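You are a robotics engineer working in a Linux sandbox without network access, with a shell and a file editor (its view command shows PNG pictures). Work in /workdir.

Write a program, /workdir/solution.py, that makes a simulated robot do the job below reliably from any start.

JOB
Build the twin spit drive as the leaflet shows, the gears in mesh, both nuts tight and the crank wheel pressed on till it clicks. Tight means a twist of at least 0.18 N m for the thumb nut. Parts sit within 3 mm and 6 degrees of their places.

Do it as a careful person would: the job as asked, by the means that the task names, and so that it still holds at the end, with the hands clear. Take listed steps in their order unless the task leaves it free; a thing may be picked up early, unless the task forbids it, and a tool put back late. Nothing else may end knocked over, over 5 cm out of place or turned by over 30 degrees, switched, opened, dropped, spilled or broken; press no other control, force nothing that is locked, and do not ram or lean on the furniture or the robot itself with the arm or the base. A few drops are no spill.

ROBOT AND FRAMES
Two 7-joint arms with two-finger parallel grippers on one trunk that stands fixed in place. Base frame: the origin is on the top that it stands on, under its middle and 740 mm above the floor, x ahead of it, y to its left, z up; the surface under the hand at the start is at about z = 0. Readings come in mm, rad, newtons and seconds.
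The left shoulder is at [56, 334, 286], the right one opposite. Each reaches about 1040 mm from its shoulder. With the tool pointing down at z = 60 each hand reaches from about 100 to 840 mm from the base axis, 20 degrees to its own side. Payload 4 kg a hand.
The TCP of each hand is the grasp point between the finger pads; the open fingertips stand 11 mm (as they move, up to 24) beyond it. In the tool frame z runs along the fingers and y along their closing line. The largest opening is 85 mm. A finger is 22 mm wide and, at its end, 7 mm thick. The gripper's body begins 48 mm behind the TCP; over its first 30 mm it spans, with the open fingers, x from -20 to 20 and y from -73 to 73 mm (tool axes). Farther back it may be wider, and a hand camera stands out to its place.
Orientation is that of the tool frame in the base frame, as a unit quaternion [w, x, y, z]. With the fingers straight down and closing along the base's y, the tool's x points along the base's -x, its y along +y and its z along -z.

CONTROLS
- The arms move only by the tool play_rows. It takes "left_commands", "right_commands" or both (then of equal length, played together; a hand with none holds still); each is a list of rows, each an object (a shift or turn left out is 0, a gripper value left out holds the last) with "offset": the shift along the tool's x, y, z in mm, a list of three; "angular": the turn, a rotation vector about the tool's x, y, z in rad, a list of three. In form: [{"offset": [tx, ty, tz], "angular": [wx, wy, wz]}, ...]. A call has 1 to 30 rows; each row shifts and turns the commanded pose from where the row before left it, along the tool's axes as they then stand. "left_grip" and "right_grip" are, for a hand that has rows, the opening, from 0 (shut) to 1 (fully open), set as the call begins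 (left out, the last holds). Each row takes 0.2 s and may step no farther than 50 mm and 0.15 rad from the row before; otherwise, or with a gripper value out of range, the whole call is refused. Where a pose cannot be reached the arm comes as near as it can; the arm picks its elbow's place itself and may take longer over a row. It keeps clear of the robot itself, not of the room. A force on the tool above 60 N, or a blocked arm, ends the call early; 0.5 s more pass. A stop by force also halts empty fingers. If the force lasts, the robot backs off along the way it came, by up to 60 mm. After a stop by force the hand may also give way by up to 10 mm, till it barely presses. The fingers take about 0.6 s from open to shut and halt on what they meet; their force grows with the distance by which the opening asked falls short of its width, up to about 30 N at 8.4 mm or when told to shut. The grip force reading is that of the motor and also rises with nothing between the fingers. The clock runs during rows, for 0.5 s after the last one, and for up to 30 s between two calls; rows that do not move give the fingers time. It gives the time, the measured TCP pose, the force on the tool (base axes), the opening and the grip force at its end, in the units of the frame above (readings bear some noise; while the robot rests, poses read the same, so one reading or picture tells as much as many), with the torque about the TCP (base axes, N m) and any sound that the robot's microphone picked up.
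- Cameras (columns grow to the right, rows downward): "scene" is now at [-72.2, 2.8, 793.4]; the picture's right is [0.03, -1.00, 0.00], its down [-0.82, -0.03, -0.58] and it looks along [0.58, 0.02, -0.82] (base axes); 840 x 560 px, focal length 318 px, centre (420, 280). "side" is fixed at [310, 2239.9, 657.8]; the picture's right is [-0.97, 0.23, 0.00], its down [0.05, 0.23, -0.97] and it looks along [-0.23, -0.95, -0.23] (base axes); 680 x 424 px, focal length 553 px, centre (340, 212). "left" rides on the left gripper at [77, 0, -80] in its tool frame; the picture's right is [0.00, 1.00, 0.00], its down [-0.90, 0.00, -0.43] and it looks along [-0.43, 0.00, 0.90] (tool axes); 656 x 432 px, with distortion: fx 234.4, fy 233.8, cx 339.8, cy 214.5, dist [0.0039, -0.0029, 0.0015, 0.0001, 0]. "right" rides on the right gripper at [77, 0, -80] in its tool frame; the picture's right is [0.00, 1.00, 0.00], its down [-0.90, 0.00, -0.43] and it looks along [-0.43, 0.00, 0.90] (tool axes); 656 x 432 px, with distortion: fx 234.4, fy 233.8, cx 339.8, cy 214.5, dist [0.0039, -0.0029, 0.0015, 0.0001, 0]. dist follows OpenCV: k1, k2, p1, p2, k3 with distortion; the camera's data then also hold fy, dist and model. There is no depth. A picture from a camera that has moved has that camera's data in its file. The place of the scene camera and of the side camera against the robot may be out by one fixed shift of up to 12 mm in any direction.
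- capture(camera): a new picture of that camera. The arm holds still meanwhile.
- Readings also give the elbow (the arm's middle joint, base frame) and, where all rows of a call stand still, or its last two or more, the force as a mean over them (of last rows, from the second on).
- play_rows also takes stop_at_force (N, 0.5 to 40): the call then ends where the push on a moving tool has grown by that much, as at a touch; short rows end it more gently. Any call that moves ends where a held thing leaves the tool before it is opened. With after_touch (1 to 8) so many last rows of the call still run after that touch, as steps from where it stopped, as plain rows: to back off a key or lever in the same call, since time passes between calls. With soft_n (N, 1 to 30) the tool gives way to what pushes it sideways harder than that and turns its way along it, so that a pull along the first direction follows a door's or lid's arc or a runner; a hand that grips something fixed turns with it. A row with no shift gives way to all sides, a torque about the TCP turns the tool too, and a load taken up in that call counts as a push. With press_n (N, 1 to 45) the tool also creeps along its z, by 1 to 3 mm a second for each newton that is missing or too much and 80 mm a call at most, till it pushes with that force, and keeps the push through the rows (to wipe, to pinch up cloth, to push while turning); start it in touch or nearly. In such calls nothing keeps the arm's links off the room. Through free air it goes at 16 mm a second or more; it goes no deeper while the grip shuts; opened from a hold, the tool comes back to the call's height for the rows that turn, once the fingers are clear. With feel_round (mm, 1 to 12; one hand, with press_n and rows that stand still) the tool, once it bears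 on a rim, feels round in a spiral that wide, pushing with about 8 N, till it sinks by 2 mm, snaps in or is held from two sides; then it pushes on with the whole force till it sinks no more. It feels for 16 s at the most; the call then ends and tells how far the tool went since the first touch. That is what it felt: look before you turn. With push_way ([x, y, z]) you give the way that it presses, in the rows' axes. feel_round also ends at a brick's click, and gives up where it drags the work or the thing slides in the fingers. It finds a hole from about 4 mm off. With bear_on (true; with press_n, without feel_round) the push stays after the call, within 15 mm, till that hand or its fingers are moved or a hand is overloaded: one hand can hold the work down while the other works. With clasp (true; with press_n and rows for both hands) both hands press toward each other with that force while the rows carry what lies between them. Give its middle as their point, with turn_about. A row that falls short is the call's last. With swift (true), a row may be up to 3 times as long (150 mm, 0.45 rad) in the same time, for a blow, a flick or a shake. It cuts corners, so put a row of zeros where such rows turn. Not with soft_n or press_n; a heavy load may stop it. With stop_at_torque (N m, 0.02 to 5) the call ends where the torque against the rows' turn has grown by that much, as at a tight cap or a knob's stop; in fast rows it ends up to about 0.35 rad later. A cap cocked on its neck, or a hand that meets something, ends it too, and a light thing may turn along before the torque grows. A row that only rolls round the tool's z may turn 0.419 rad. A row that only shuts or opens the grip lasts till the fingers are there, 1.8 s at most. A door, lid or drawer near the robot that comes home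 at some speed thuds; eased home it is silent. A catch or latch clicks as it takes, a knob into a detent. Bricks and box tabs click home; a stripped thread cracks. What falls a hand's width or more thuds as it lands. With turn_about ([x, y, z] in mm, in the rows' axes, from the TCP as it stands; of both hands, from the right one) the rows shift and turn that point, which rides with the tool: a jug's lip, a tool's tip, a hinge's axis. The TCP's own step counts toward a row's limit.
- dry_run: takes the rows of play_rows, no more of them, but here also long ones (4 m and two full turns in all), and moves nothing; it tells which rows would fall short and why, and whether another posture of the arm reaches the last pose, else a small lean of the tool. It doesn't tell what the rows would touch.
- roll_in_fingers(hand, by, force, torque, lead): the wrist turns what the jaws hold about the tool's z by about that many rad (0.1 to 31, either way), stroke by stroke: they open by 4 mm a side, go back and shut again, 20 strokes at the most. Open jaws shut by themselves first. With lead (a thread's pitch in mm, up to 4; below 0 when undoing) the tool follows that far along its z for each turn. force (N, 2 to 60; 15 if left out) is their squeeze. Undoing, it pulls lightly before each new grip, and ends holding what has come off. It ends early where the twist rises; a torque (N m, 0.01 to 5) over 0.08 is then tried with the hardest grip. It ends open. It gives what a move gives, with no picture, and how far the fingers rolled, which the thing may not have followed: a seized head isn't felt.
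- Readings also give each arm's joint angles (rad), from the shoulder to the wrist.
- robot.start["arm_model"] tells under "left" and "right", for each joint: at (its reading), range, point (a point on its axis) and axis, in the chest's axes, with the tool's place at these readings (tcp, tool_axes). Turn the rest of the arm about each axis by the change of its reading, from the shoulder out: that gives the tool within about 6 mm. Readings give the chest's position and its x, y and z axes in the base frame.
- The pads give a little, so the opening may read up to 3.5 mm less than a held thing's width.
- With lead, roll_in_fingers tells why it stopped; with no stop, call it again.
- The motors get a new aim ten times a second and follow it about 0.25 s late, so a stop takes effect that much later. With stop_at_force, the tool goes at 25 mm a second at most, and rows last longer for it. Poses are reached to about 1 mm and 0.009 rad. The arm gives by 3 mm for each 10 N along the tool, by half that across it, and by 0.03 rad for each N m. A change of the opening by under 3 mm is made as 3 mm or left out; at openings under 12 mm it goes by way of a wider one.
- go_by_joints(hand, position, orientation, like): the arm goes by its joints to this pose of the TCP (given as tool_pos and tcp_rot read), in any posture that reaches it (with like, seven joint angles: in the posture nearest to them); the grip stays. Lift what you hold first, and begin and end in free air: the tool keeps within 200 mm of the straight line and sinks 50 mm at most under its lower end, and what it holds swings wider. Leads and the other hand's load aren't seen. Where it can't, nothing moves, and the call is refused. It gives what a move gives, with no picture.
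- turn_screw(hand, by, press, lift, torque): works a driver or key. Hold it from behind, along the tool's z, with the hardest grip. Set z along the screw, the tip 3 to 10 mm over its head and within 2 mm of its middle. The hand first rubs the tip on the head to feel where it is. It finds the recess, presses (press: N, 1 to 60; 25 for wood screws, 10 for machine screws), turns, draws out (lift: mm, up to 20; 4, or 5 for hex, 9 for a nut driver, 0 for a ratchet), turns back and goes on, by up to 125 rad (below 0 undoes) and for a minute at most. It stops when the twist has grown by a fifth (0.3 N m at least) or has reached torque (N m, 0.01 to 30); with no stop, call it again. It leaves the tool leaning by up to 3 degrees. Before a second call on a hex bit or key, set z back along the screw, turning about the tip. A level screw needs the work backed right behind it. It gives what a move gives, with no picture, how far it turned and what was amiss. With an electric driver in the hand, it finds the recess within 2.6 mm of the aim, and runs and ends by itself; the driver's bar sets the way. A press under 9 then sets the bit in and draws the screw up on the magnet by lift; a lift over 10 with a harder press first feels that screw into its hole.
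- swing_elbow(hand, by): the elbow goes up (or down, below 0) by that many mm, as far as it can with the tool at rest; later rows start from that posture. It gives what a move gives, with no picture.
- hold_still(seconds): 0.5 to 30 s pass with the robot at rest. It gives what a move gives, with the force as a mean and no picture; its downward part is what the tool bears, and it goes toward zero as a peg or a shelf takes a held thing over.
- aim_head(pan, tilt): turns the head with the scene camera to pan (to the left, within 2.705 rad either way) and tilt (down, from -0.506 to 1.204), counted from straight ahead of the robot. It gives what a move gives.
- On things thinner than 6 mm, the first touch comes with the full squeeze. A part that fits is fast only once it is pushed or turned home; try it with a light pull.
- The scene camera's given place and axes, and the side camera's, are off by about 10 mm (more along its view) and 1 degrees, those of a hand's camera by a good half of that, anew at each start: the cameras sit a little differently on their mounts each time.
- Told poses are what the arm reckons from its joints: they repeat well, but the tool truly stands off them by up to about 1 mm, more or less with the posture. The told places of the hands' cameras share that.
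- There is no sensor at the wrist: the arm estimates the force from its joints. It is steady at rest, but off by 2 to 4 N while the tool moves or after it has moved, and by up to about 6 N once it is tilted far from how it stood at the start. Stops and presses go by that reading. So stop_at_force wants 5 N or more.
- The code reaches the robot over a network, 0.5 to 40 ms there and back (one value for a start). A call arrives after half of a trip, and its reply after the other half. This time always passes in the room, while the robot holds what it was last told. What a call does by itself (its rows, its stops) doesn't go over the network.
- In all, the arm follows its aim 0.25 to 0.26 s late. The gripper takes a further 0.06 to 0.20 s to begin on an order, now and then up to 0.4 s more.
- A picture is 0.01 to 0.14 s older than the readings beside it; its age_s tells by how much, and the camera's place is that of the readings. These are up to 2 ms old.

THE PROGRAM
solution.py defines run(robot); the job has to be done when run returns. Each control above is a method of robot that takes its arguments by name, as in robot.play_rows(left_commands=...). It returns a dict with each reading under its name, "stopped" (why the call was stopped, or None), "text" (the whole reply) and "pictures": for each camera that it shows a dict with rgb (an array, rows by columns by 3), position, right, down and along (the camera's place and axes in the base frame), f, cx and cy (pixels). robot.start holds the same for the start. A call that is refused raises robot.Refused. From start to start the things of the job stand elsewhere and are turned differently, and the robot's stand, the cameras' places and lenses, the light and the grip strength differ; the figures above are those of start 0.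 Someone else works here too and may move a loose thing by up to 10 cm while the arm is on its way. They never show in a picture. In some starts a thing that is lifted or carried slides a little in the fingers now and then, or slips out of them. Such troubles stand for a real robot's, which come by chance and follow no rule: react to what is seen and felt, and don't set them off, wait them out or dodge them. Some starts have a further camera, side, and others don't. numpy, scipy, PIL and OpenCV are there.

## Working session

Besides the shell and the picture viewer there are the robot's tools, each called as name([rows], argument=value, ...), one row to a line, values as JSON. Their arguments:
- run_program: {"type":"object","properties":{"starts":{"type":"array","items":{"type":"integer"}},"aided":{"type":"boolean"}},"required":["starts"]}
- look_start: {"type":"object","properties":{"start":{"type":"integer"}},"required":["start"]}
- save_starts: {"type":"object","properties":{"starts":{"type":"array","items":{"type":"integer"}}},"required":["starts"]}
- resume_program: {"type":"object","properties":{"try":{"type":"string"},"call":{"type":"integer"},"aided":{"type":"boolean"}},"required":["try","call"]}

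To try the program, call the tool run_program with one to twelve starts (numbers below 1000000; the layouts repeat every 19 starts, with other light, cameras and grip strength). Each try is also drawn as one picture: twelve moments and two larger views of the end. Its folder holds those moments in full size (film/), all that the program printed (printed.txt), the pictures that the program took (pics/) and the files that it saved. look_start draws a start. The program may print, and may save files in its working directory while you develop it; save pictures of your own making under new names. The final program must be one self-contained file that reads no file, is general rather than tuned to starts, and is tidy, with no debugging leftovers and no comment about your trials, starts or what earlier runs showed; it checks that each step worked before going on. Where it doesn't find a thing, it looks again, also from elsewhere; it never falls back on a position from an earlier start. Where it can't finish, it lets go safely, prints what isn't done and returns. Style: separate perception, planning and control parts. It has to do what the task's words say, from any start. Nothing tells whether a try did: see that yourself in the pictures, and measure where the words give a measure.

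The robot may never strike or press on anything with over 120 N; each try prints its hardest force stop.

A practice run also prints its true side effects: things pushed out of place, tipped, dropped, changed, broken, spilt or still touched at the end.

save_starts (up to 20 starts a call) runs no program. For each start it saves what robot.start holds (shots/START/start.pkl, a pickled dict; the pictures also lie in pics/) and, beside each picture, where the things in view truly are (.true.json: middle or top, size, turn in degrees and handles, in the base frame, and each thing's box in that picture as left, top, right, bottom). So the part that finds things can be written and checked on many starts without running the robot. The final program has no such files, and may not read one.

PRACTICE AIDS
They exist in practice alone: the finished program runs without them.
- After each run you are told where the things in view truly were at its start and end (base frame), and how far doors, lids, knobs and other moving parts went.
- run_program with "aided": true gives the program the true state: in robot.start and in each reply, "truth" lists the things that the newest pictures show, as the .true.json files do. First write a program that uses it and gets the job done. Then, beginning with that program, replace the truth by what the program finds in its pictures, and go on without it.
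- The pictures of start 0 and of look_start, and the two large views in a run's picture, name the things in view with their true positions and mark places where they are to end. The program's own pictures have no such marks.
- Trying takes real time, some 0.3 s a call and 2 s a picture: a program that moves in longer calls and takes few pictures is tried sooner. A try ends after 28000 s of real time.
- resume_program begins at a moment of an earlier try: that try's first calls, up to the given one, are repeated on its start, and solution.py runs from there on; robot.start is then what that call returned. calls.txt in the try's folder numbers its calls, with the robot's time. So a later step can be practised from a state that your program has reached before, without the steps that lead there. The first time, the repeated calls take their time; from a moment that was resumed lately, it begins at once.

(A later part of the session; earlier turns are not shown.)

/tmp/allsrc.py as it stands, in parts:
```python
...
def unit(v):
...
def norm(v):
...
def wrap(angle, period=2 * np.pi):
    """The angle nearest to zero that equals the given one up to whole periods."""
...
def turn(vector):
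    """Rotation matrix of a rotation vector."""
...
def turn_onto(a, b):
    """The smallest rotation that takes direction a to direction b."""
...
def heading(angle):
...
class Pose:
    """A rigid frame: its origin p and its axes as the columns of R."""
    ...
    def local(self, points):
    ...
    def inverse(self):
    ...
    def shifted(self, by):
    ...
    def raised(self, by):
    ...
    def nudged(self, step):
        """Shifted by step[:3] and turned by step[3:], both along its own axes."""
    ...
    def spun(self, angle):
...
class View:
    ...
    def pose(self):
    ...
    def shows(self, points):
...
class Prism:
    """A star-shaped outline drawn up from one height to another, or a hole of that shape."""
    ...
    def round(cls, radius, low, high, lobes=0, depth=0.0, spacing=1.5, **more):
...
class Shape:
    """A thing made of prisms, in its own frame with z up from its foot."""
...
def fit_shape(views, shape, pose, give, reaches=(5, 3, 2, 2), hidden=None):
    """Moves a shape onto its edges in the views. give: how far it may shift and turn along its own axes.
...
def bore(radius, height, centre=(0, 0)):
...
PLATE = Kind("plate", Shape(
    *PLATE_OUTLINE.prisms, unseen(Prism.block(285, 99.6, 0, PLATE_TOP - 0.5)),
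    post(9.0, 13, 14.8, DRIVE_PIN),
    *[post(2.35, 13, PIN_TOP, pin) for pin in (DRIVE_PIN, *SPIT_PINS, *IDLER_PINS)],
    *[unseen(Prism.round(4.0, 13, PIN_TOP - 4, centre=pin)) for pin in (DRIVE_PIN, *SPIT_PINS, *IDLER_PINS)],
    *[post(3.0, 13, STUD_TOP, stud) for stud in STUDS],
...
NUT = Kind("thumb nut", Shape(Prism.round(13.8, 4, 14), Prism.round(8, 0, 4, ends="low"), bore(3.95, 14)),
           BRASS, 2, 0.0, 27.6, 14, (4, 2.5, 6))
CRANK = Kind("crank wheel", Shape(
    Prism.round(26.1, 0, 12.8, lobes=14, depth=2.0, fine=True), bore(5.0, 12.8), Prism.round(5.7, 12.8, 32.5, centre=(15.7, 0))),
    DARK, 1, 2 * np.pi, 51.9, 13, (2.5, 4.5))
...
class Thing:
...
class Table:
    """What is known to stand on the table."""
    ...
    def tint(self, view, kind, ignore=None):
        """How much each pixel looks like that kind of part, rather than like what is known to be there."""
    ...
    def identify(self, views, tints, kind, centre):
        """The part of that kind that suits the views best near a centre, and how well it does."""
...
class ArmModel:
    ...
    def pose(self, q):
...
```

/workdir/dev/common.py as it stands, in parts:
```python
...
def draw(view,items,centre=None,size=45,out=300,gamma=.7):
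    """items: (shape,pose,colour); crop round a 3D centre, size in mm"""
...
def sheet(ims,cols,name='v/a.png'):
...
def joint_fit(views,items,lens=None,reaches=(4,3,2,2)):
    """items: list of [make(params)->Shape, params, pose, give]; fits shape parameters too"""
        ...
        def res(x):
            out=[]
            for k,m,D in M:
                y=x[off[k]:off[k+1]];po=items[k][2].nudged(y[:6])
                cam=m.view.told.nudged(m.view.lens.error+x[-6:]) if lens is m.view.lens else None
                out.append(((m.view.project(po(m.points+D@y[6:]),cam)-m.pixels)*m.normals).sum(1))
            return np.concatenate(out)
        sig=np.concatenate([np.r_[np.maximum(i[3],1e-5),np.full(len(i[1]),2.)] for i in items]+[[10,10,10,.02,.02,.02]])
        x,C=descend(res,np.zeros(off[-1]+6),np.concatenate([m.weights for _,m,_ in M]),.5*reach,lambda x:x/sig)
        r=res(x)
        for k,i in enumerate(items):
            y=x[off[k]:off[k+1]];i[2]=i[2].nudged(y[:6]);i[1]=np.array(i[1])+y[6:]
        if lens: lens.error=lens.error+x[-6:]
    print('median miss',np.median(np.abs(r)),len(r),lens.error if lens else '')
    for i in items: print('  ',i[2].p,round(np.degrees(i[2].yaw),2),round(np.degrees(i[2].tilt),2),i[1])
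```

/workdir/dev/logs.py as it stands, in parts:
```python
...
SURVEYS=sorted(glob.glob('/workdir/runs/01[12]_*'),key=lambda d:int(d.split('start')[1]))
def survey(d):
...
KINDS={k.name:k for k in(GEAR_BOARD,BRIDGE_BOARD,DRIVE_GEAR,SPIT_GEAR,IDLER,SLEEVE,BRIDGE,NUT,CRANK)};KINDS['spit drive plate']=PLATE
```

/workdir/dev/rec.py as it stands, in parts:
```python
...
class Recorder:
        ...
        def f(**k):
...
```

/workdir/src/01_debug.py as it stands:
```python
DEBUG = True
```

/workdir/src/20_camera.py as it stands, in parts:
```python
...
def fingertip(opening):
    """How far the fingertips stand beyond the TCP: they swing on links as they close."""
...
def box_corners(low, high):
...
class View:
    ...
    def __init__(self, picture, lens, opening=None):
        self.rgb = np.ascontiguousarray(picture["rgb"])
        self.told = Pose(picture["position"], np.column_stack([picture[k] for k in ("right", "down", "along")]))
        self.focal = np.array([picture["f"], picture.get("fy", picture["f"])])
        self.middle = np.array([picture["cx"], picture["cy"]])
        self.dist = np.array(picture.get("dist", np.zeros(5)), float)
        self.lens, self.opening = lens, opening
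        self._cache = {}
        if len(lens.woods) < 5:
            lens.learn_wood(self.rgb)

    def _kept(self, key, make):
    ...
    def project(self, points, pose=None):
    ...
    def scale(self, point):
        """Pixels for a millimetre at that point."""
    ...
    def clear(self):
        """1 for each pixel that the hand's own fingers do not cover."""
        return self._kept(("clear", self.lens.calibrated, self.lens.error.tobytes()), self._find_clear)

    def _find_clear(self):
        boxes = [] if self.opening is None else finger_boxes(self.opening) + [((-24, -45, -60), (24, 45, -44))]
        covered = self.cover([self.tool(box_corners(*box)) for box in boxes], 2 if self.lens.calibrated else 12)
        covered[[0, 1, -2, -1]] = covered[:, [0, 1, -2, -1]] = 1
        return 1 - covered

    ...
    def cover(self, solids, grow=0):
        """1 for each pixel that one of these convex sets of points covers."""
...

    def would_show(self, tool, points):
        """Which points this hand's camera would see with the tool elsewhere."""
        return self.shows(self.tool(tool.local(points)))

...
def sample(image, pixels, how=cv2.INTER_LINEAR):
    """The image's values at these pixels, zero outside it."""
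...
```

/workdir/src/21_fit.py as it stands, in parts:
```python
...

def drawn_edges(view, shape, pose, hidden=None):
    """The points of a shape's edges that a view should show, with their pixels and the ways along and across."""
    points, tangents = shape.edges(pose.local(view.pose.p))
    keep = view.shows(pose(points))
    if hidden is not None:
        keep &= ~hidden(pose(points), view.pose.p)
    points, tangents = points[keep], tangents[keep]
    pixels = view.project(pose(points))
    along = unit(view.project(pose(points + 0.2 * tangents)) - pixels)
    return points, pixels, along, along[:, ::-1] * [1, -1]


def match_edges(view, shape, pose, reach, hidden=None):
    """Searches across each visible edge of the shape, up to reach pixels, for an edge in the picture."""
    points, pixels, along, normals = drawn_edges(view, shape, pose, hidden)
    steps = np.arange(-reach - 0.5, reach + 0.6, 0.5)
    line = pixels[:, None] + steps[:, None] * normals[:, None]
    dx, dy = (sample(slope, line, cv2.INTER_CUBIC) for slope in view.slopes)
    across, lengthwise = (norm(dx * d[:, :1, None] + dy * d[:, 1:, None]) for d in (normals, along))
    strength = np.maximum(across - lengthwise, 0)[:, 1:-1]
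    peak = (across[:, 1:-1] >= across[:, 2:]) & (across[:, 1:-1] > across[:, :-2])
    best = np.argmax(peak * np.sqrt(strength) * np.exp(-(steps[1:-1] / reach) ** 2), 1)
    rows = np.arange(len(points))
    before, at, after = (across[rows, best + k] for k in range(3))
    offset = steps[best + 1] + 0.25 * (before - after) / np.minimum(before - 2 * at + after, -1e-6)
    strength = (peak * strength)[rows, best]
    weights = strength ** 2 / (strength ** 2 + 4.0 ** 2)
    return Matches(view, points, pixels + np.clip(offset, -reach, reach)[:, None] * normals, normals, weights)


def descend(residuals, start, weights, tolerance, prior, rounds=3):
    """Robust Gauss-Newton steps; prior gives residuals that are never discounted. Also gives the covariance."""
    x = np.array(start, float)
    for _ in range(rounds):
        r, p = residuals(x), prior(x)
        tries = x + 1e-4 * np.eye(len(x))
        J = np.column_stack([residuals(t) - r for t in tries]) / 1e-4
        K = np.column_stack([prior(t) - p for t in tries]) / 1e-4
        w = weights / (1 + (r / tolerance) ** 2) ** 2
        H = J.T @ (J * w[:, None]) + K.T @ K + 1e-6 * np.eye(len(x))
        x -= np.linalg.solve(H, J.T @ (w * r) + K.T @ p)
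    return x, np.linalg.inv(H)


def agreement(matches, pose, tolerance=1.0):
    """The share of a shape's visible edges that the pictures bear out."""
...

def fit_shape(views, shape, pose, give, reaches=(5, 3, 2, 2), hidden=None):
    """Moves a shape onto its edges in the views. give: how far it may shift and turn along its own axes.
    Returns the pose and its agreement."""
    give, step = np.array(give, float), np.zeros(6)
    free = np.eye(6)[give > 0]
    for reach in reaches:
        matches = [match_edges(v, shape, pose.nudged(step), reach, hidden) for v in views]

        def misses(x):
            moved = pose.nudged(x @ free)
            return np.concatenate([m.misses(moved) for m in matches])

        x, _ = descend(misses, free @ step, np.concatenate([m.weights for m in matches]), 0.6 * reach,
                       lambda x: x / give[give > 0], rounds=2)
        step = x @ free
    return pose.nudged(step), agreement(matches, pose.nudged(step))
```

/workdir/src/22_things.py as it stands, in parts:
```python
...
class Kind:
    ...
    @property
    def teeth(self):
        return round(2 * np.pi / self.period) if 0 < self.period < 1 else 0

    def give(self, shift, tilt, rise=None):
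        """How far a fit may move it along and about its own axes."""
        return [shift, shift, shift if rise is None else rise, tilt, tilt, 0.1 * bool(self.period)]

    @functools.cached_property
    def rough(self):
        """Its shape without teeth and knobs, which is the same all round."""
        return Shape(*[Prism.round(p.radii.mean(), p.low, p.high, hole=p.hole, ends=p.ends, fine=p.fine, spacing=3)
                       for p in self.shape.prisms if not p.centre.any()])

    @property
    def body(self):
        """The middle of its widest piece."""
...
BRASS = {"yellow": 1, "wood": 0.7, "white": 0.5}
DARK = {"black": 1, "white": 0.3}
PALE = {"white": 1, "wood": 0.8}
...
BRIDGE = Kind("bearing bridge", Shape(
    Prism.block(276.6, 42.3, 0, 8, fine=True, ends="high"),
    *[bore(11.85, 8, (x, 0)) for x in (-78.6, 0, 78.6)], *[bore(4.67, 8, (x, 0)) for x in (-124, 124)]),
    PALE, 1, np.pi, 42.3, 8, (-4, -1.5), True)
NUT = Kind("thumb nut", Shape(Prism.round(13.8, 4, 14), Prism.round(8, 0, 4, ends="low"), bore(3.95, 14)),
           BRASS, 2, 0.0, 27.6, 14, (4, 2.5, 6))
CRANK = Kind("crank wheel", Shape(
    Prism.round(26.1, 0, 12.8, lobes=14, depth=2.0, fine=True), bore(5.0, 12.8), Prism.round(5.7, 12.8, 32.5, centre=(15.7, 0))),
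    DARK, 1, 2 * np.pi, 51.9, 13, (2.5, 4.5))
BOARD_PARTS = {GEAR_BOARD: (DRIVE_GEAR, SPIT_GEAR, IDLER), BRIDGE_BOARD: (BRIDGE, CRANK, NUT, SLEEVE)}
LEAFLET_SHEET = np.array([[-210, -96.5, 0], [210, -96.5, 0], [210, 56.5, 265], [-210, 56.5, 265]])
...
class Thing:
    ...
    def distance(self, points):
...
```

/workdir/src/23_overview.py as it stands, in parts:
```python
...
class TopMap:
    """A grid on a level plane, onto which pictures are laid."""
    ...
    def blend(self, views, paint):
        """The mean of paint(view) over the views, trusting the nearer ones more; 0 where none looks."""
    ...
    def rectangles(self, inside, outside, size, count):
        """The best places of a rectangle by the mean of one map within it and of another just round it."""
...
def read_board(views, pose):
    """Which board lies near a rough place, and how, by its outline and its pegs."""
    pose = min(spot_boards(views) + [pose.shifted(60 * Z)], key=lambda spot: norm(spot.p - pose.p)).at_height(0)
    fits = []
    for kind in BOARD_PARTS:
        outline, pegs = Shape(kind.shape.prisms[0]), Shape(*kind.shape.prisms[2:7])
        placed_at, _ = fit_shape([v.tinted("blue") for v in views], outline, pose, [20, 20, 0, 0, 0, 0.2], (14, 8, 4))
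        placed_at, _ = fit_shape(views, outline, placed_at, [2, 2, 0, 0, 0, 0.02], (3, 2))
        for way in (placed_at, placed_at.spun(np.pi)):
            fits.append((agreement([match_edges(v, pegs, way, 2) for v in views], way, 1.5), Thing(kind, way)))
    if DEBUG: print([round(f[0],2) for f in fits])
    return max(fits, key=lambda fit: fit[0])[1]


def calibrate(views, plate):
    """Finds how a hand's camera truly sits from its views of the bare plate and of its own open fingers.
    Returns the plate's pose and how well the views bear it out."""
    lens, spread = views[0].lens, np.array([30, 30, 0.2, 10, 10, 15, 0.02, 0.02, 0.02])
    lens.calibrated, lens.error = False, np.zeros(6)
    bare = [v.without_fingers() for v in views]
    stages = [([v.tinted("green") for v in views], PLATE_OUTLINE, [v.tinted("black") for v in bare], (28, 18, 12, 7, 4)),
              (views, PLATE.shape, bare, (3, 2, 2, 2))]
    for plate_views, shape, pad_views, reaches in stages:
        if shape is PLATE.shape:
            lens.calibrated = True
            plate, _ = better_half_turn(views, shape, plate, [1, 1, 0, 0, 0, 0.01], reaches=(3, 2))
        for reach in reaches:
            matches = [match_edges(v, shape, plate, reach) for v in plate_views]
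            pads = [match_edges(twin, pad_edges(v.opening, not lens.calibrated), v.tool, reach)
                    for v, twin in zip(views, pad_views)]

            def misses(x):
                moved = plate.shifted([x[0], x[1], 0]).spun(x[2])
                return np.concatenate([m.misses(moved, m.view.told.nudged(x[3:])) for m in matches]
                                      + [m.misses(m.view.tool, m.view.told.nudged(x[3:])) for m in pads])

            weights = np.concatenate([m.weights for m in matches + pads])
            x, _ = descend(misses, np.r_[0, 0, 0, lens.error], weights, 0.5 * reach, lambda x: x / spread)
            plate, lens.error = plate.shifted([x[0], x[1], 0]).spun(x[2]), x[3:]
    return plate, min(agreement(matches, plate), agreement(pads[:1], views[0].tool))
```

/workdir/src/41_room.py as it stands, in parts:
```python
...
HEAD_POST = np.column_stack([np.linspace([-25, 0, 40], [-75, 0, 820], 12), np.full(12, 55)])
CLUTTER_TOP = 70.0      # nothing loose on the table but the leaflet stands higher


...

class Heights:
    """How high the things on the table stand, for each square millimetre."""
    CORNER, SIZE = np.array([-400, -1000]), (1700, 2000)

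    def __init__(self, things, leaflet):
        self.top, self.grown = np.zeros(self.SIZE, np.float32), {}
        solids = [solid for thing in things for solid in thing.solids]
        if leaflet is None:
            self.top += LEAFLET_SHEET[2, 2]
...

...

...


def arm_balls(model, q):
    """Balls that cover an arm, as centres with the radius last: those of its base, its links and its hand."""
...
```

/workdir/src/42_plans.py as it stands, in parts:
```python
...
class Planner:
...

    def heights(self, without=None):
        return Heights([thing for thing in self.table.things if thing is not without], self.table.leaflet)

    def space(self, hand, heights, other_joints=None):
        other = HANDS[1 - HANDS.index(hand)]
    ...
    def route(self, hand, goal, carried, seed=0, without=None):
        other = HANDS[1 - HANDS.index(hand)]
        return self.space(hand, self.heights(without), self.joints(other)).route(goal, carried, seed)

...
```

```bash
cd /workdir/; cat > dev/f3.py <<'E'
from logs import *
ims=[];acc={}
def table_of(s):
    pp,lf,bs=pickle.load(open(f'/tmp/sv/b{s}','rb'))
    tb=Table();tb.plate=Thing(PLATE,pp);tb.leaflet=lf;tb.boards=[Thing(KINDS[n],p) for n,p in bs];return tb
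for d in SURVEYS:
    s=int(d.split('start')[1])
    if s not in(25,28,31,36,29,0): continue
    first,V,plate,T=survey(d);tb=table_of(s)
    for t in T:
        k=KINDS.get(t['name'])
        if not(k is CRANK or k is NUT and t['tilt']>30): continue
        c=np.array(t['centre'],float);W=sorted([v for v in V if v.shows(c) and v.tag!='leaflet'],key=lambda v:norm(v.pose.p-c))[:3]
        th,a=tb.identify(W,[tb.tint(v,k) for v in W],k,c-Z*(10 if k is CRANK else 0))
        if k is CRANK:
            row=[]
            for ph in np.arange(6)/6*2*np.pi/14:
                sh=Shape(k.shape.prisms[0]);p,b=fit_shape(W,sh,th.pose.spun(ph),[1,1,0,0,0,0],(2,));row.append(round(b,2))
            print(s,'crank',round(a,2),row,round(np.degrees(th.pose.yaw)),t['yaw'])
            it=[[lambda p:Shape(Prism.round(p[0],0,p[1],lobes=14,depth=p[2],fine=True),bore(p[3],p[1]),Prism.round(p[4],p[1],p[5],centre=(p[6],0))),[26.1,12.8,2,5,5.7,32.5,15.7],th.pose,[2,2,1e-3,.05,.05,.1]]]
        else:
            it=[[lambda p:Shape(Prism.round(13.8,p[0],14),Prism.round(p[1],p[2],p[0],ends='low'),bore(p[3],14)),[4,8,0,3.95],th.pose,[2,2,2,.1,.1,0]]]
        joint_fit(W,it,reaches=(2,2,2))
        ims+=[draw(v,[(it[0][0](it[0][1]),it[0][2],(0,255,0))],c,k.radius*1.6,200,.6) for v in W]
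sheet(ims,9)
E
python dev/f3.py | grep -v median
```

```text
0 crank 0.63 [0.64, 0.65, 0.54, 0.44, 0.42, 0.52] 5 4.0Traceback (most recent call last):
  File "/workdir/dev/f3.py", line 23, in <module>
    joint_fit(W,it,reaches=(2,2,2))
    ~~~~~~~~~^^^^^^^^^^^^^^^^^^^^^^
  File "/workdir/dev/common.py", line 40, in joint_fit
    D=np.stack([(cloud(mk(np.array(par)+1e-3*e))-base)[idx]/1e-3 for e in np.eye(len(par))],-1) if len(par) else np.zeros((len(idx),3,0))
                 ~~~~~~~~~~~~~~~~~~~~~~~~~~~~~~~^~~~~
ValueError: operands could not be broadcast together with shapes (200,3) (198,3) 
```

View /workdir/v/a.png

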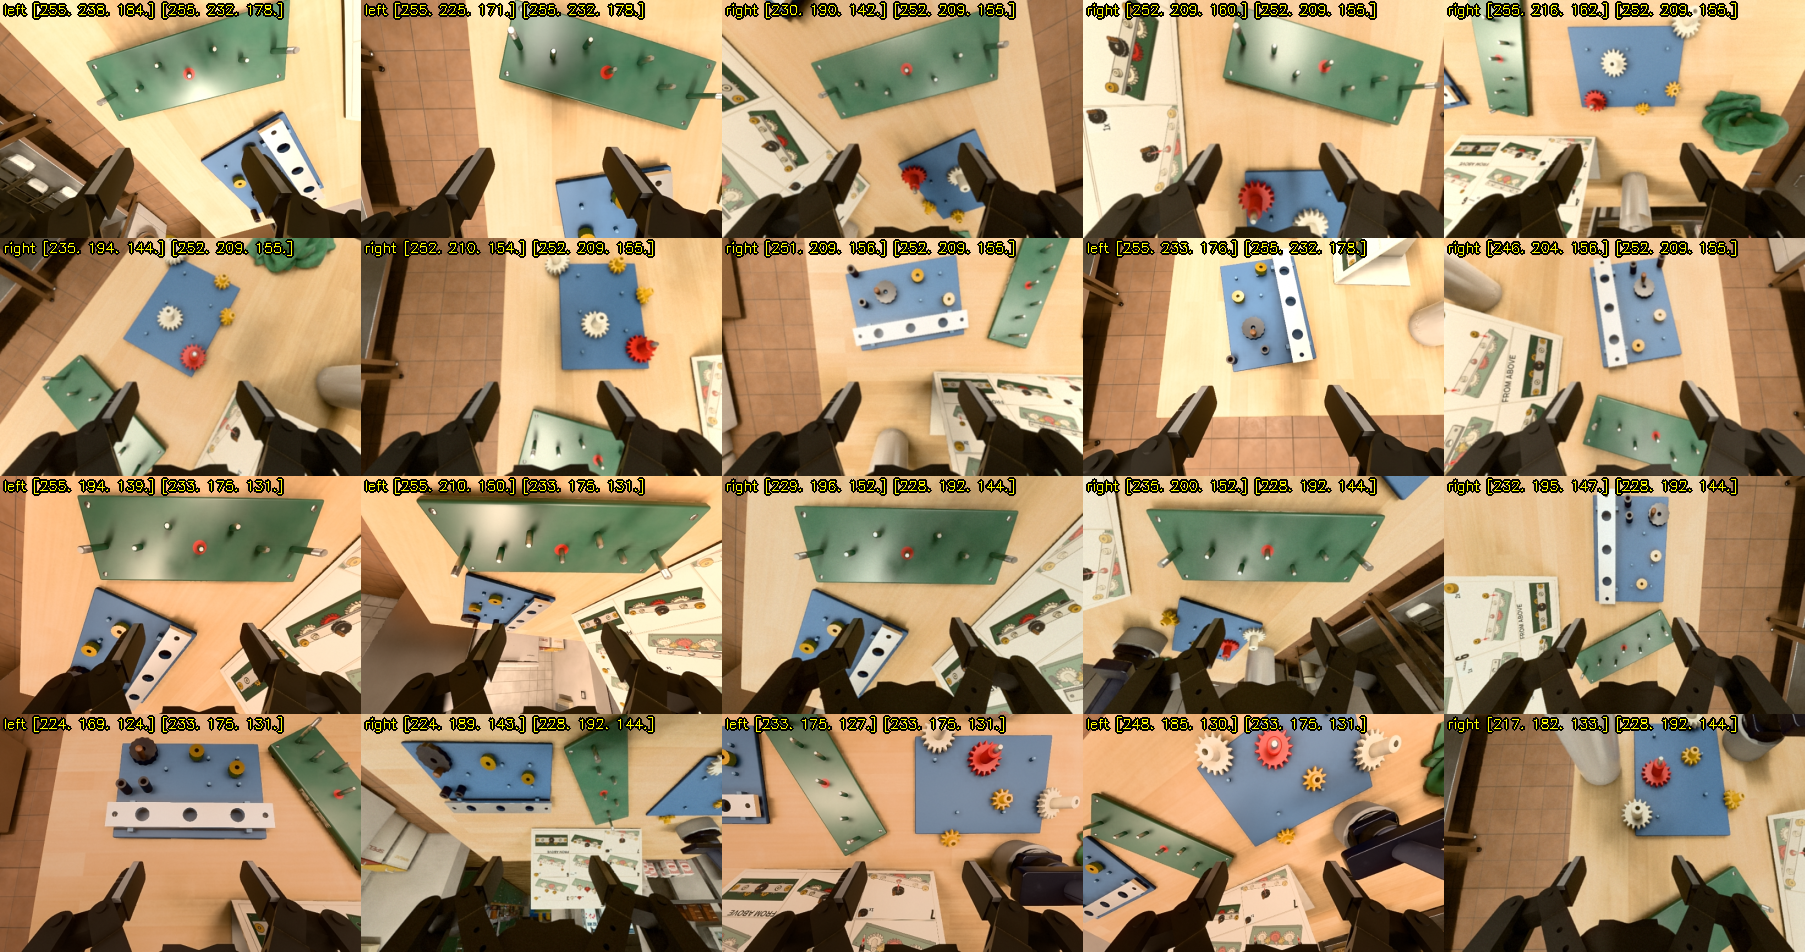

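```bash
cd /workdir/; python - <<'E'
s=open('dev/f3.py').read()
s=s.replace("bore(p[3],p[1]),Prism.round(p[4],p[1],p[5],centre=(p[6],0))","Prism.round(p[3],0,p[1],lobes=6,hole=True),Prism.round(p[4],p[1],p[5],lobes=6,centre=(p[6],0))")
s=s.replace("Prism.round(p[1],p[2],p[0],ends='low'),bore(p[3],14)","Prism.round(p[1],p[2],p[0],lobes=9,ends='low'),Prism.round(p[3],0,14,lobes=6,hole=True)")
open('dev/f3.py','w').write(s)
E
rm v/a.png; python dev/f3.py | grep -v median
```

```text
0 crank 0.63 [0.64, 0.65, 0.54, 0.44, 0.42, 0.52] 5 4.0
   [543.523 443.345   7.187] 5.86 21.99 [25.24  12.745  1.008  4.777  5.732 31.826 17.951]
   [570.625 341.308   5.086] 2.86 39.5 [4.125 8.    0.    4.008]
25 crank 0.74 [0.78, 0.71, 0.43, 0.26, 0.34, 0.54] 163 161.0
   [599.655 550.729   7.816] 162.85 0.97 [25.998 12.252  1.365  5.172  5.849 32.573 17.126]
   [478.358 452.352   4.117] 0.45 42.46 [ 3.788  5.303 -1.033  4.004]
28 crank 0.63 [0.65, 0.62, 0.49, 0.37, 0.4, 0.53] -177 -179.0
   [514.179 355.492   8.37 ] -177.46 1.27 [25.596 12.47   1.209  4.97   5.761 32.539 16.298]
29 crank 0.67 [0.69, 0.64, 0.45, 0.31, 0.31, 0.49] 128 128.0
   [858.451 416.009  10.062] 129.64 0.14 [25.761 12.204  1.288  4.921  5.813 32.649 17.168]
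   [ 14.6   254.112   5.44 ] -0.57 47.36 [ 3.978  5.615 -0.232  3.967]
31 crank 0.68 [0.72, 0.63, 0.47, 0.35, 0.41, 0.56] 14 12.0
   [-23.745 184.767   7.91 ] 13.36 1.39 [25.727 12.267  1.267  5.039  5.876 32.293 16.296]
   [895.422 455.649   8.249] -10.62 48.21 [ 3.908  7.467 -0.11   5.363]
36 crank 0.63 [0.62, 0.61, 0.49, 0.39, 0.41, 0.53] -96 -97.0
   [865.369 355.977   9.538] -94.53 18.85 [25.593 12.613  1.178  4.975  5.731 31.927 17.366]
```

View /workdir/v/a.png

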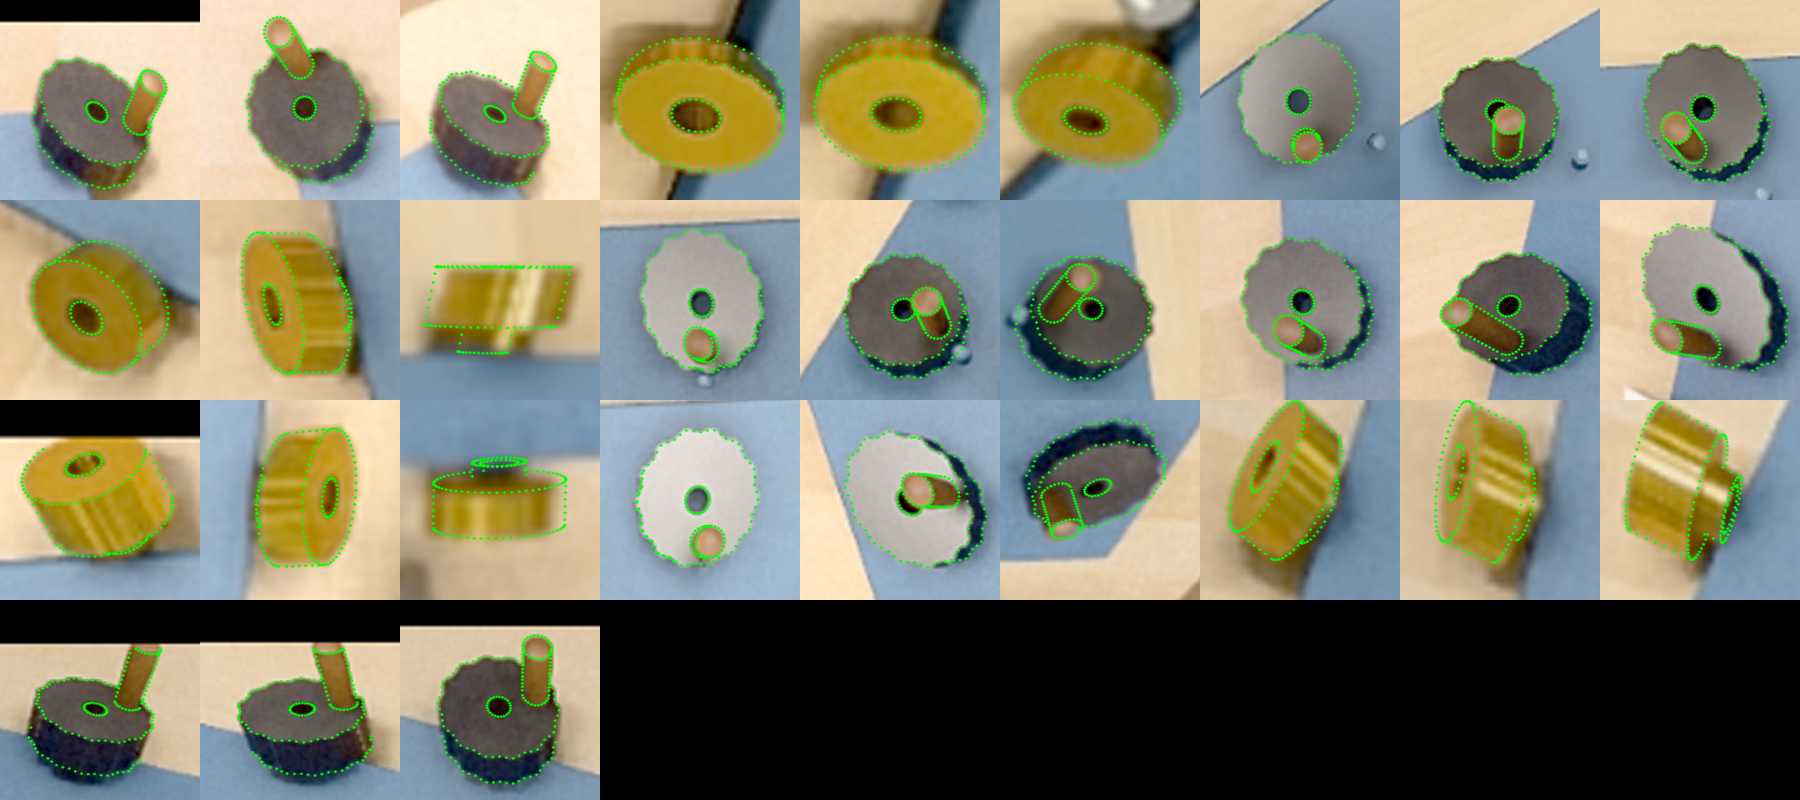

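```bash
cd /workdir/; python - <<'E'
s=open('/workdir/src/22_things.py').read()
s=s.replace('Prism.round(8, 0, 4, ends="low")','Prism.round(7.5, 0, 4, ends="low")')
s=s.replace('''    Prism.round(26.1, 0, 12.8, lobes=14, depth=2.0, fine=True), bore(5.0, 12.8), Prism.round(5.7, 12.8, 32.5, centre=(15.7, 0))),''',
'''    Prism.round(25.8, 0, 12.3, lobes=14, depth=1.3, fine=True), bore(5.0, 12.3),
    Prism.round(5.8, 12.3, 32.5, centre=(17, 0))),''').replace("DARK, 1, 2 * np.pi, 51.9, 13,","DARK, 1, 2 * np.pi, 51.9, 12.3,")
s=s.replace('DARK = {"black": 1, "white": 0.3}','DARK = {"black": 1, "white": 0.5}')
a=s.index('    def give(self');b=s.index('    @functools.cached_property')
s=s[:a]+s[b:]
open('/workdir/src/22_things.py','w').write(s)

s=open('/workdir/src/21_fit.py').read()
s=s.replace("def drawn_edges(view, shape, pose, hidden=None):","def drawn_edges(view, shape, pose):").replace('''    if hidden is not None:
        keep &= ~hidden(pose(points), view.pose.p)
''','').replace("def match_edges(view, shape, pose, reach, hidden=None):","def match_edges(view, shape, pose, reach):").replace("drawn_edges(view, shape, pose, hidden)","drawn_edges(view, shape, pose)")
a=s.index('def fit_shape')
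s=s[:a]+'''def fit_shape(views, shape, pose, give, reaches=(3, 3, 2, 2), about=None):
    """Moves a shape onto its edges in the views. give: how far it may shift along and turn about the axes
    of a frame, which is its own unless one is given. Returns the pose and its agreement."""
    about, give = about or pose, np.array(give, float)
    free, within = np.eye(6)[give > 0], about.inverse() @ pose
    step = np.zeros(len(free))
    for reach in reaches:
        matches = [match_edges(v, shape, pose, reach) for v in views]

        def misses(x):
            moved = about.nudged(x @ free) @ within
            return np.concatenate([m.misses(moved) for m in matches])

        step = descend(misses, step, np.concatenate([m.weights for m in matches]), 0.6 * reach,
                       lambda x: x / give[give > 0], rounds=2)
        pose = about.nudged(step @ free) @ within
    return pose, agreement(matches, pose)


'''
s=s.replace('never discounted. Also gives the covariance."""','never discounted."""').replace("    return x, np.linalg.inv(H)","    return x")
open('/workdir/src/21_fit.py','w').write(s)
s=open('/workdir/src/23_overview.py').read()
s=s.replace("x, _ = descend(","x = descend(").replace("    if DEBUG: print([round(f[0],2) for f in fits])\n","")
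open('/workdir/src/23_overview.py','w').write(s)
s=open('/workdir/dev/common.py').read().replace("x,C=descend","x=descend");open('/workdir/dev/common.py','w').write(s)

s=open('/workdir/src/20_camera.py').read()
s=s.replace('''        self.lens, self.opening = lens, opening
''','''        self.lens, self.opening, self.screens = lens, opening, []
''')
s=s.replace('''        return self._kept(("clear", self.lens.calibrated, self.lens.error.tobytes()), self._find_clear)
''','''        return self._kept(("clear", self.lens.calibrated, self.lens.error.tobytes()), self._find_clear)
''').replace('''"""1 for each pixel that the hand's own fingers do not cover."""''','''"""1 for each pixel that neither the hand's own fingers nor the screens cover."""''')
s=s.replace("covered = self.cover([self.tool(box_corners(*box)) for box in boxes], 2 if","covered = self.cover([self.tool(box_corners(*box)) for box in boxes] + self.screens, 2 if")
s=s.replace('''    def would_show(''','''    def behind(self, things):
        """The same view with what these things cover left out."""
        twin = copy.copy(self)
        twin.screens, twin._cache = [solid for thing in things for solid in thing.solids], {"slopes": self.slopes}
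        return twin

    def would_show(''')
open('/workdir/src/20_camera.py','w').write(s)

s=open('/workdir/src/41_room.py').read()
a=s.index('class Heights');b=s.index('def arm_balls')
s=s[:a]+s[b:]
s=s.replace("CLUTTER_TOP = 70.0      # nothing loose on the table but the leaflet stands higher\n","")
open('/workdir/src/41_room.py','w').write(s)
s=open('/workdir/src/42_plans.py').read()
s=s.replace('''    def heights(self, without=None):
        return Heights([thing for thing in self.table.things if thing is not without], self.table.leaflet)

''','').replace("self.heights(","self.table.heights(")
open('/workdir/src/42_plans.py','w').write(s)
E
rm src/01_debug.py
cat > src/30_table.py <<'E'
# ======================================================================================
# Perception: finding and following the loose parts
# ======================================================================================

CLUTTER_TOP = 70.0      # nothing loose on the table but the leaflet stands higher
LIKELY = 0.17           # the least likeness at which a part counts as seen


class Heights:
    """How high the things on the table stand, for each square millimetre. Away from them, clutter is assumed."""
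    CORNER, SIZE = np.array([-400, -1000]), (1700, 2000)

    def __init__(self, things, leaflet, work_area):
        self.top, self.grown = np.full(self.SIZE, LEAFLET_SHEET[2, 2], np.float32), {}
        if leaflet is None:
            return
        self.top[:] = CLUTTER_TOP
        steps = [leaflet(box_corners(front - [10, 10, 0], [220, 106, front[2] + 10]))
                 for front in np.linspace(LEAFLET_SHEET[0], LEAFLET_SHEET[3], 28)]
        solids = [work_area * [1, 1, 0]] + steps + [solid for thing in things for solid in thing.solids]
        for corners in sorted(solids, key=lambda c: c[:, 2].max()):
            outline = np.round((corners[:, :2] - self.CORNER)[:, ::-1] * 16).astype(np.int32)
            cv2.fillConvexPoly(self.top, cv2.convexHull(outline), float(corners[:, 2].max()), shift=4)

    def under(self, points, margin):
        """The greatest height within a margin round each point."""
        if margin not in self.grown:
            disc = cv2.getStructuringElement(cv2.MORPH_ELLIPSE, (2 * margin + 1,) * 2)
            self.grown[margin] = cv2.dilate(self.top, disc)
        cells = np.clip(np.round(points[..., :2] - self.CORNER).astype(int), 0, np.array(self.SIZE) - 1)
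        return self.grown[margin][cells[..., 0], cells[..., 1]]

    def room(self, points, margin):
        """How far each set of points stays above the things."""
        return (points[..., 2] - self.under(points, margin)).min(-1)


def leans(*tilts):
    """Rotations that tip the z axis by these many degrees to all sides."""
    return [turn(heading(side) * np.radians(tilt)) for tilt in tilts
            for side in np.linspace(0, 2 * np.pi, 1 + int(25 * np.sin(np.radians(tilt))), endpoint=False)]


def grid_points(xs, ys, zs):
    return np.stack(np.meshgrid(xs, ys, zs), -1).reshape(-1, 3).astype(float)


def rough_poses(views, tints, kind, poses, shifts):
    """Each pose with the shift at which a part's broad edges and its colour suit the views best; the best first."""
    found, shape = [], kind.rough if kind is CRANK else kind.shape
    for pose in poses:
        middle, score = pose(kind.body), np.zeros(len(shifts))
        for view, tint in zip(views, tints):
            _, pixels, _, normals = drawn_edges(view, shape, pose)
            pixels, (nx, ny) = pixels[::1 + len(pixels) // 90], normals[::1 + len(pixels) // 90].T
            moves = (view.project(middle + shifts) - view.project(middle))[:, None]
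            weights = np.column_stack([nx * nx - 0.5 * ny * ny, 3 * nx * ny, ny * ny - 0.5 * nx * nx])
            score += np.einsum("spc,pc", sample(view.grain, pixels + moves), weights) / max(len(pixels), 30)
            inner = view.project(pose(0.85 * kind.rough.corners[::3] + 0.15 * kind.body))
            score += 0.5 * sample(tint, inner + moves).mean(1)
        found.append((score.max(), pose.shifted(shifts[score.argmax()])))
    return [pose for _, pose in sorted(found, key=lambda entry: -entry[0])]


def best_spin(views, kind, pose):
    """The turn about its own axis at which a part's teeth or its knob suit the views best."""
    spins = np.arange(0, kind.period, min(kind.period / 6, 0.15)) if kind.period and kind is not BRIDGE else [0.0]
    return max((pose.spun(wrap(spin, kind.period or 1)) for spin in spins),
               key=lambda p: agreement([match_edges(v, kind.shape, p, 3) for v in views], p, 2.0))


def likeness(views, tints, thing):
    """How well the views bear a part out: the agreement of its edges times how its colours fill its outline."""
    inner, outer = [], []
    for view, tint in zip(views, tints):
        body, near, far = (view.cover(thing.solids, round(mm * view.scale(thing.centre))) & view.clear for mm in (0, 2, 6))
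        inner.append(tint[body > 0])
        outer.append(tint[far > near])
    inner, outer = (np.concatenate(values).sum() / max(sum(map(len, values)), 1) for values in (inner, outer))
    return agreement([match_edges(v, thing.kind.shape, thing.pose, 2) for v in views], thing.pose) * max(inner - outer, 0)


class Table:
    """What is known to stand on the table."""

    def __init__(self):
        self.plate, self.leaflet, self.boards, self.parts = None, None, [], []

    @property
    def things(self):
        return [self.plate] * (self.plate is not None) + self.boards + self.parts

    def loose(self, kind):
        return [part for part in self.parts if part.kind is kind and not part.fitted]

    def missing(self, kind):
        return kind.count - sum(part.kind is kind for part in self.parts)

    def heights(self, without=None):
        area = [thing.corners[::4] + 100 * heading(a) for thing in self.things for a in np.arange(8) * np.pi / 4]
        return Heights([thing for thing in self.things if thing is not without], self.leaflet,
                       np.concatenate(area + [np.zeros((0, 3))]))

    def floors(self, kind, centre, ignore=None):
        """The heights of the level faces that a part near there may rest on."""
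        tops = [0.0]
        for thing in self.things:
            for prism in thing.kind.shape.solids if thing is not ignore and thing.pose.tilt < 0.05 else ():
                top = thing.pose(Z * prism.high)[2]
                if prism.radii.max() > 15 and prism.distance(thing.pose.local([*centre[:2], top])) < kind.radius:
                    tops.append(top)
        return [top for top in sorted(tops) if not any(0 < other - top < 2.5 for other in tops)]

    def tint(self, view, kind, ignore=None):
        """How much each pixel looks like that kind of part, rather than like what is known to be there."""
        colours = view.colours
        blue, green = (view.cover([t.solids[0] for t in things]) for things in (self.boards, [self.plate]))
        ground = np.where(blue, colours["blue"], np.where(green, colours["green"], colours["wood"]))
        suits = np.minimum(sum(share * colours[name] for name, share in kind.colours.items()), 1)
        if ignore is None:
            known = [solid for part in self.parts for solid in part.solids] + [self.leaflet(LEAFLET_SHEET)]
            suits = suits * (1 - view.cover(known, 1))
        return (suits * (1 - ground) * view.clear).astype(np.float32)

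    def find(self, views, kind, area, tumbled=False):
        """Adds the missing parts of a kind that the views show within the outline of some points."""
        while self.missing(kind):
            tints = [self.tint(view, kind) for view in views]
            found = [self._identify(views, tints, kind, start, tumbled) for start in self._spot(views, tints, kind, area)]
            before = len(self.parts)
            for score, part in sorted(found, key=lambda entry: -entry[0]):
                if score > LIKELY and self.missing(kind) and all(o.distance(part.centre) > 4 for o in self.parts):
                    self.parts.append(part)
            if len(self.parts) == before:
                return

    def _spot(self, views, tints, kind, area):
        """Rough poses of patches with a part's colours and size."""
        paint = dict(zip(views, tints)).get
        grid = TopMap(area.min(0)[:2], area.max(0)[:2], 4 if kind is BRIDGE else 2, 0)
        ground = Heights(self.things, self.leaflet, area).under(grid.points, 0)
        grid.points[..., 2] = cv2.GaussianBlur(ground, (0, 0), 5) + (20 if kind is BRIDGE else kind.body[2])
        layer = grid.blend(views, paint) * grid.within(area)
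        if kind is BRIDGE:
            return [pose for pose, _ in grid.rectangles(layer, -layer, (276, 42), 1)]
        reach = 1.2 * kind.radius + 8
        away = norm(np.stack(np.meshgrid(*[np.arange(-(reach // 2), reach // 2 + 1) * 2] * 2), -1))
        disc, ring = away < 0.85 * kind.radius, (away > reach - 5) & (away < reach)
        scores, found = cv2.filter2D(layer, -1, (disc / disc.sum() - 0.6 * ring / ring.sum()).astype(np.float32)), []
        while len(found) <= self.missing(kind) and scores.max() > 0.15:
            found.append(Pose(grid.points[np.unravel_index(scores.argmax(), scores.shape)]))
            scores[norm((grid.points - found[-1].p)[..., :2]) < kind.radius + 6] = 0
        return found

    def _identify(self, views, tints, kind, start, tumbled):
        """The part of that kind that suits the views best near a rough pose, with its likeness."""
        views, tints = zip(*[(v, t) for v, t in zip(views, tints) if v.shows(start.p)] or zip(views, tints))
        shifts = grid_points(*[np.arange(-10, 11, 2)] * 2, self.floors(kind, start.p) + [20] * (kind is BRIDGE))
        spins = np.arange(3) * kind.period / 3 if kind.teeth else (-0.03, 0, 0.03) if kind is BRIDGE else (0,)
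        if kind is BRIDGE:
            tiers = [leans(0), [turn(start.R[:, i] * a) for i, tilts in enumerate(((0.2, 0.4), (0.05, 0.1, 0.16)))
                                for tilt in tilts for a in (tilt, -tilt)]]
        elif kind.reversible:
            tiers = [leans(0), leans(90)] + [leans(20, 40, 60, 75)] * tumbled
        else:
            tiers = [leans(0), leans(11, 22, 34, 46)] + [leans(60, 75, 90, 105, 120, 135, 150, 180)] * tumbled
        best = (-1.0, None)
        for rank, turns in enumerate(tiers):
            poses = [Pose(start.p - R @ kind.body, R @ start.R).spun(spin) for R in turns for spin in spins]
            poses = [pose.raised(-pose(kind.shape.corners)[:, 2].min()) for pose in poses]
            for pose in rough_poses(views, tints, kind, poses, shifts)[:3 if rank else 1]:
                if kind is CRANK:
                    pose = best_spin(views, kind, fit_shape(views, kind.rough, pose, [2, 2, 1, 0.1, 0.1, 0], (3, 2))[0])
                part = Thing(kind, fit_shape(views, kind.shape, pose, [2, 2, 1, 0.1, 0.1, 0.1])[0])
                score = likeness(views, tints, part) * (1 if part.pose.tilt < 0.1 else 0.88)
                best = max(best, (score, part), key=lambda entry: entry[0])
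            if best[0] > 0.42:
                break
        best[1].pose = self._at_rest(views, best[1])
        return best

    def _at_rest(self, views, part):
        """A part's pose, fitted again as it has to lie: on a level face, and upright or on its side if nearly so."""
        kind, pose, centre = part.kind, part.pose, part.centre
        posed = [axis for axis in (Z, -Z, unit(pose.axis * [1, 1, 0])) if axis @ pose.axis > np.cos(2 / kind.radius ** 0.95)]
        if posed:
            R = turn_onto(pose.axis, posed[0]) @ pose.R
            pose = Pose(centre - R @ kind.body, R)
        lowest = pose(kind.shape.corners)[:, 2].min()
        drop = min((floor - lowest for floor in self.floors(kind, centre, part)), key=abs)
        rests, tilt = abs(drop) < 3.5, 0.0 if posed else 0.05
        return fit_shape(views, kind.shape, pose.raised(drop * rests), [2, 2, 0 if rests else 1.5, tilt, tilt, 0.1],
                         about=Pose(centre))[0]

    def follow(self, view, part):
        """Fits a known part to a new view. Returns whether it is still there."""
        tint = self.tint(view, part.kind, ignore=part)
        start = rough_poses([view], [tint], part.kind, [part.pose], grid_points(*[np.arange(-4, 5, 1)] * 2, 0))[0]
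        fresh = Thing(part.kind, start)
        if part.pose.tilt > 0.01:
            fresh.pose = fit_shape([view], part.kind.shape, start, [1, 1, 1, 0.04, 0.04, 0.1])[0]
        known, part.pose = part.pose, fresh.pose
        part.pose = self._at_rest([view], part)
        score = likeness([view], [tint], part)
        if score < LIKELY:
            part.pose = known
        return score

    def follow_plate(self, view, held=()):
        """The plate's pose as this view shows it, and how well the view bears it out."""
        return fit_shape([view.behind(self.parts + list(held))], PLATE.shape, self.plate.pose, [1, 1, 0, 0, 0, 0.006], (4, 3, 2, 2))


def find_in_hand(view, kind, held):
    """Where a part sits in the fingers, starting from where it sat. Returns that with its agreement."""
    tool, tint = view.tool, np.minimum(sum(share * view.colours[name] for name, share in kind.colours.items()), 1)
    pivot = tool @ Pose([0, 0, fingertip(kind.width) - 6])
    slides = grid_points(np.arange(-8, 9, 1), 0, np.arange(-6, 13, 1)) @ tool.R.T
    swings = [pivot.nudged([0, 0, 0, 0, a, 0]) @ pivot.inverse() @ tool @ held for a in np.arange(-4, 5) * min(0.1, 4 / kind.radius)]
    fits = []
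    for rank, start in enumerate([tool @ held] + rough_poses([view], [tint.astype(np.float32)], kind, swings, slides)[:2]):
        pose, _ = fit_shape([view], kind.shape, best_spin([view], kind, start) if kind.teeth else start,
                            [2, 2, 1.5, 0.05, 0.05, 0.1 * bool(kind.period)], (4, 3, 2, 2))
        fits.append((tool.inverse() @ pose, _ * (1 if rank == 0 else 0.9)))
    return max(fits, key=lambda fit: fit[1])


E
cat > dev/f2.py <<'E'
from logs import *
sel=sys.argv[1:];ims=[]
for d in SURVEYS:
    s=int(d.split('start')[1])
    if sel and str(s) not in sel: continue
    first,V,plate,T=survey(d);t0=time.time()
    for v in V: v.screens=[]
    pp,lf,bs=pickle.load(open(f'/tmp/sv/b{s}','rb'))
    tb=Table();tb.plate=Thing(PLATE,pp);tb.leaflet=lf;tb.boards=[Thing(KINDS[n],p) for n,p in bs]
    B=[v for v in V if v.tag=='board'];out=[]
    for b,W in zip(tb.boards,(B[:3],B[3:])):
        area=b.pose(box_corners((-175,-135,0),(175,135,10)))
        for k in BOARD_PARTS[b.kind]:
            tb.find(W,k,area);o=k.name[:5]+' MISSING'*tb.missing(k)
            for th in tb.loose(k):
                mid=th.pose(Z*k.height/2);t=min([t for t in T if t['name']==k.name],key=lambda t:norm(mid-t['centre']));e=norm(mid-t['centre'])
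                L=likeness(W,[tb.tint(v,k,th) for v in W],th)
                o+=f" {L:.2f}"+(f"(e{e:.1f} {np.degrees(th.pose.tilt):.0f}/{t['tilt']:.0f})" if e>2 or abs(np.degrees(th.pose.tilt)-t['tilt'])>2.5 else '')
            out.append(o)
    pickle.dump([(p.kind.name,p.pose) for p in tb.parts],open(f'/tmp/sv/p{s}','wb'))
    print(s,round(time.time()-t0),' | '.join(out),flush=True)
E
export OMP_NUM_THREADS=1 OPENBLAS_NUM_THREADS=1; python dev/f2.py 0 1 3 5 21 25 26 27 > /tmp/a.txt 2>&1 & python dev/f2.py 28 29 30 31 32 34 36 37 > /tmp/b.txt 2>&1; wait; cat /tmp/a.txt /tmp/b.txt | sed 's/\[ /[/g; s/  */ /g; s/ 0\./ ./g'
```

```text
0 8 drive .42 | spit .39 .40 | idler .45 .42 | beari .59 | crank .33 | thumb .48 .33 | space .43 .20
1 9 drive .46 | spit .46 .39(e2.1 0/0) | idler .39 .36 | beari .66 | crank .39 | thumb .52 .47 | space .42 .31
3 8 drive .40 | spit .43(e2.0 0/0) .44 | idler .40 .40 | beari .53 | crank .45 | thumb .49 .48 | space .32 .30
5 10 beari .65 | crank .45(e2.1 0/0) | thumb .52 .50 | space .40 .39 | drive .42 | spit .45(e2.0 0/0) .46(e2.0 14/14) | idler .44 .39
21 12 drive .35 | spit .42(e2.1 16/16) .39(e2.3 16/17) | idler .34 .28(e2.0 0/0) | beari .61 | crank .42 | thumb .61 .44 | space .30 .29
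25 6 drive .43 | spit .49(e2.5 0/0) .46(e2.0 0/0) | idler .41 .41 | beari .70 | crank .48 | thumb .51 .42(e2.0 40/40) | space .55 .49
26 9 drive .43 | spit .45(e2.3 0/0) .40(e2.2 0/0) | idler .35 .33 | beari .55 | crank .36 | thumb .58 .37 | space .38 .27
27 13 drive .28 | spit .29(e2.0 0/0) .21(e3.8 16/17) | idler .22 .22(e2.1 25/29) | beari .41 | crank .31 | thumb .35 .29(e2.3 0/9) | space .31 .25
28 7 drive .51 | spit .51 .45(e2.1 0/0) | idler .42 .37 | beari .67 | crank .35 | thumb .46 .39 | space .38 .37
29 5 drive .48 | spit .49(e2.4 0/0) .48(e2.2 0/0) | idler .46 .44 | beari .77 | crank .55 | thumb .62 .58 | space .50 .48
30 6 drive .44 | spit .46(e2.2 0/0) .42(e2.4 0/0) | idler .44(e2.1 0/0) .33(e2.6 23/22) | beari .67 | crank .48 | thumb .62 .56 | space .46 .38
31 9 beari .59 | crank .30 | thumb .43 .39 | space .40 .35 | drive .42 | spit .39(e2.6 0/0) .39(e2.6 0/0) | idler .38(e2.4 0/0) .32(e2.5 24/25)
32 9 beari .51 | crank .38 | thumb .52 .51 | space .40 .36 | drive .42 | spit .27(e2.3 0/0) .20(e2.2 17/17) | idler .42 .32(e2.0 21/21)
34 9 drive .39 | spit .43(e2.1 0/0) .38 | idler .33 .34 | beari .41(e8.5 0/0) | crank .32 | thumb .44 .42 | space .39 .36
36 6 drive .52 | spit .46 .47(e2.1 0/0) | idler .49 .43 | beari .74(e2.3 0/0) | crank .44(e2.9 19/19) | thumb .60(e2.5 0/0) .41(e3.3 49/48) | space .49(e2.5 0/0) .49(e2.2 0/0)
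37 10 drive .49 | spit .54 .51 | idler .45 .40 | beari .42(e2.1 0/0) | crank .30(e3.6 21/0) | thumb .41(e2.3 0/0) .29(e2.4 45/43) | space .28(e2.1 0/0) .24
```

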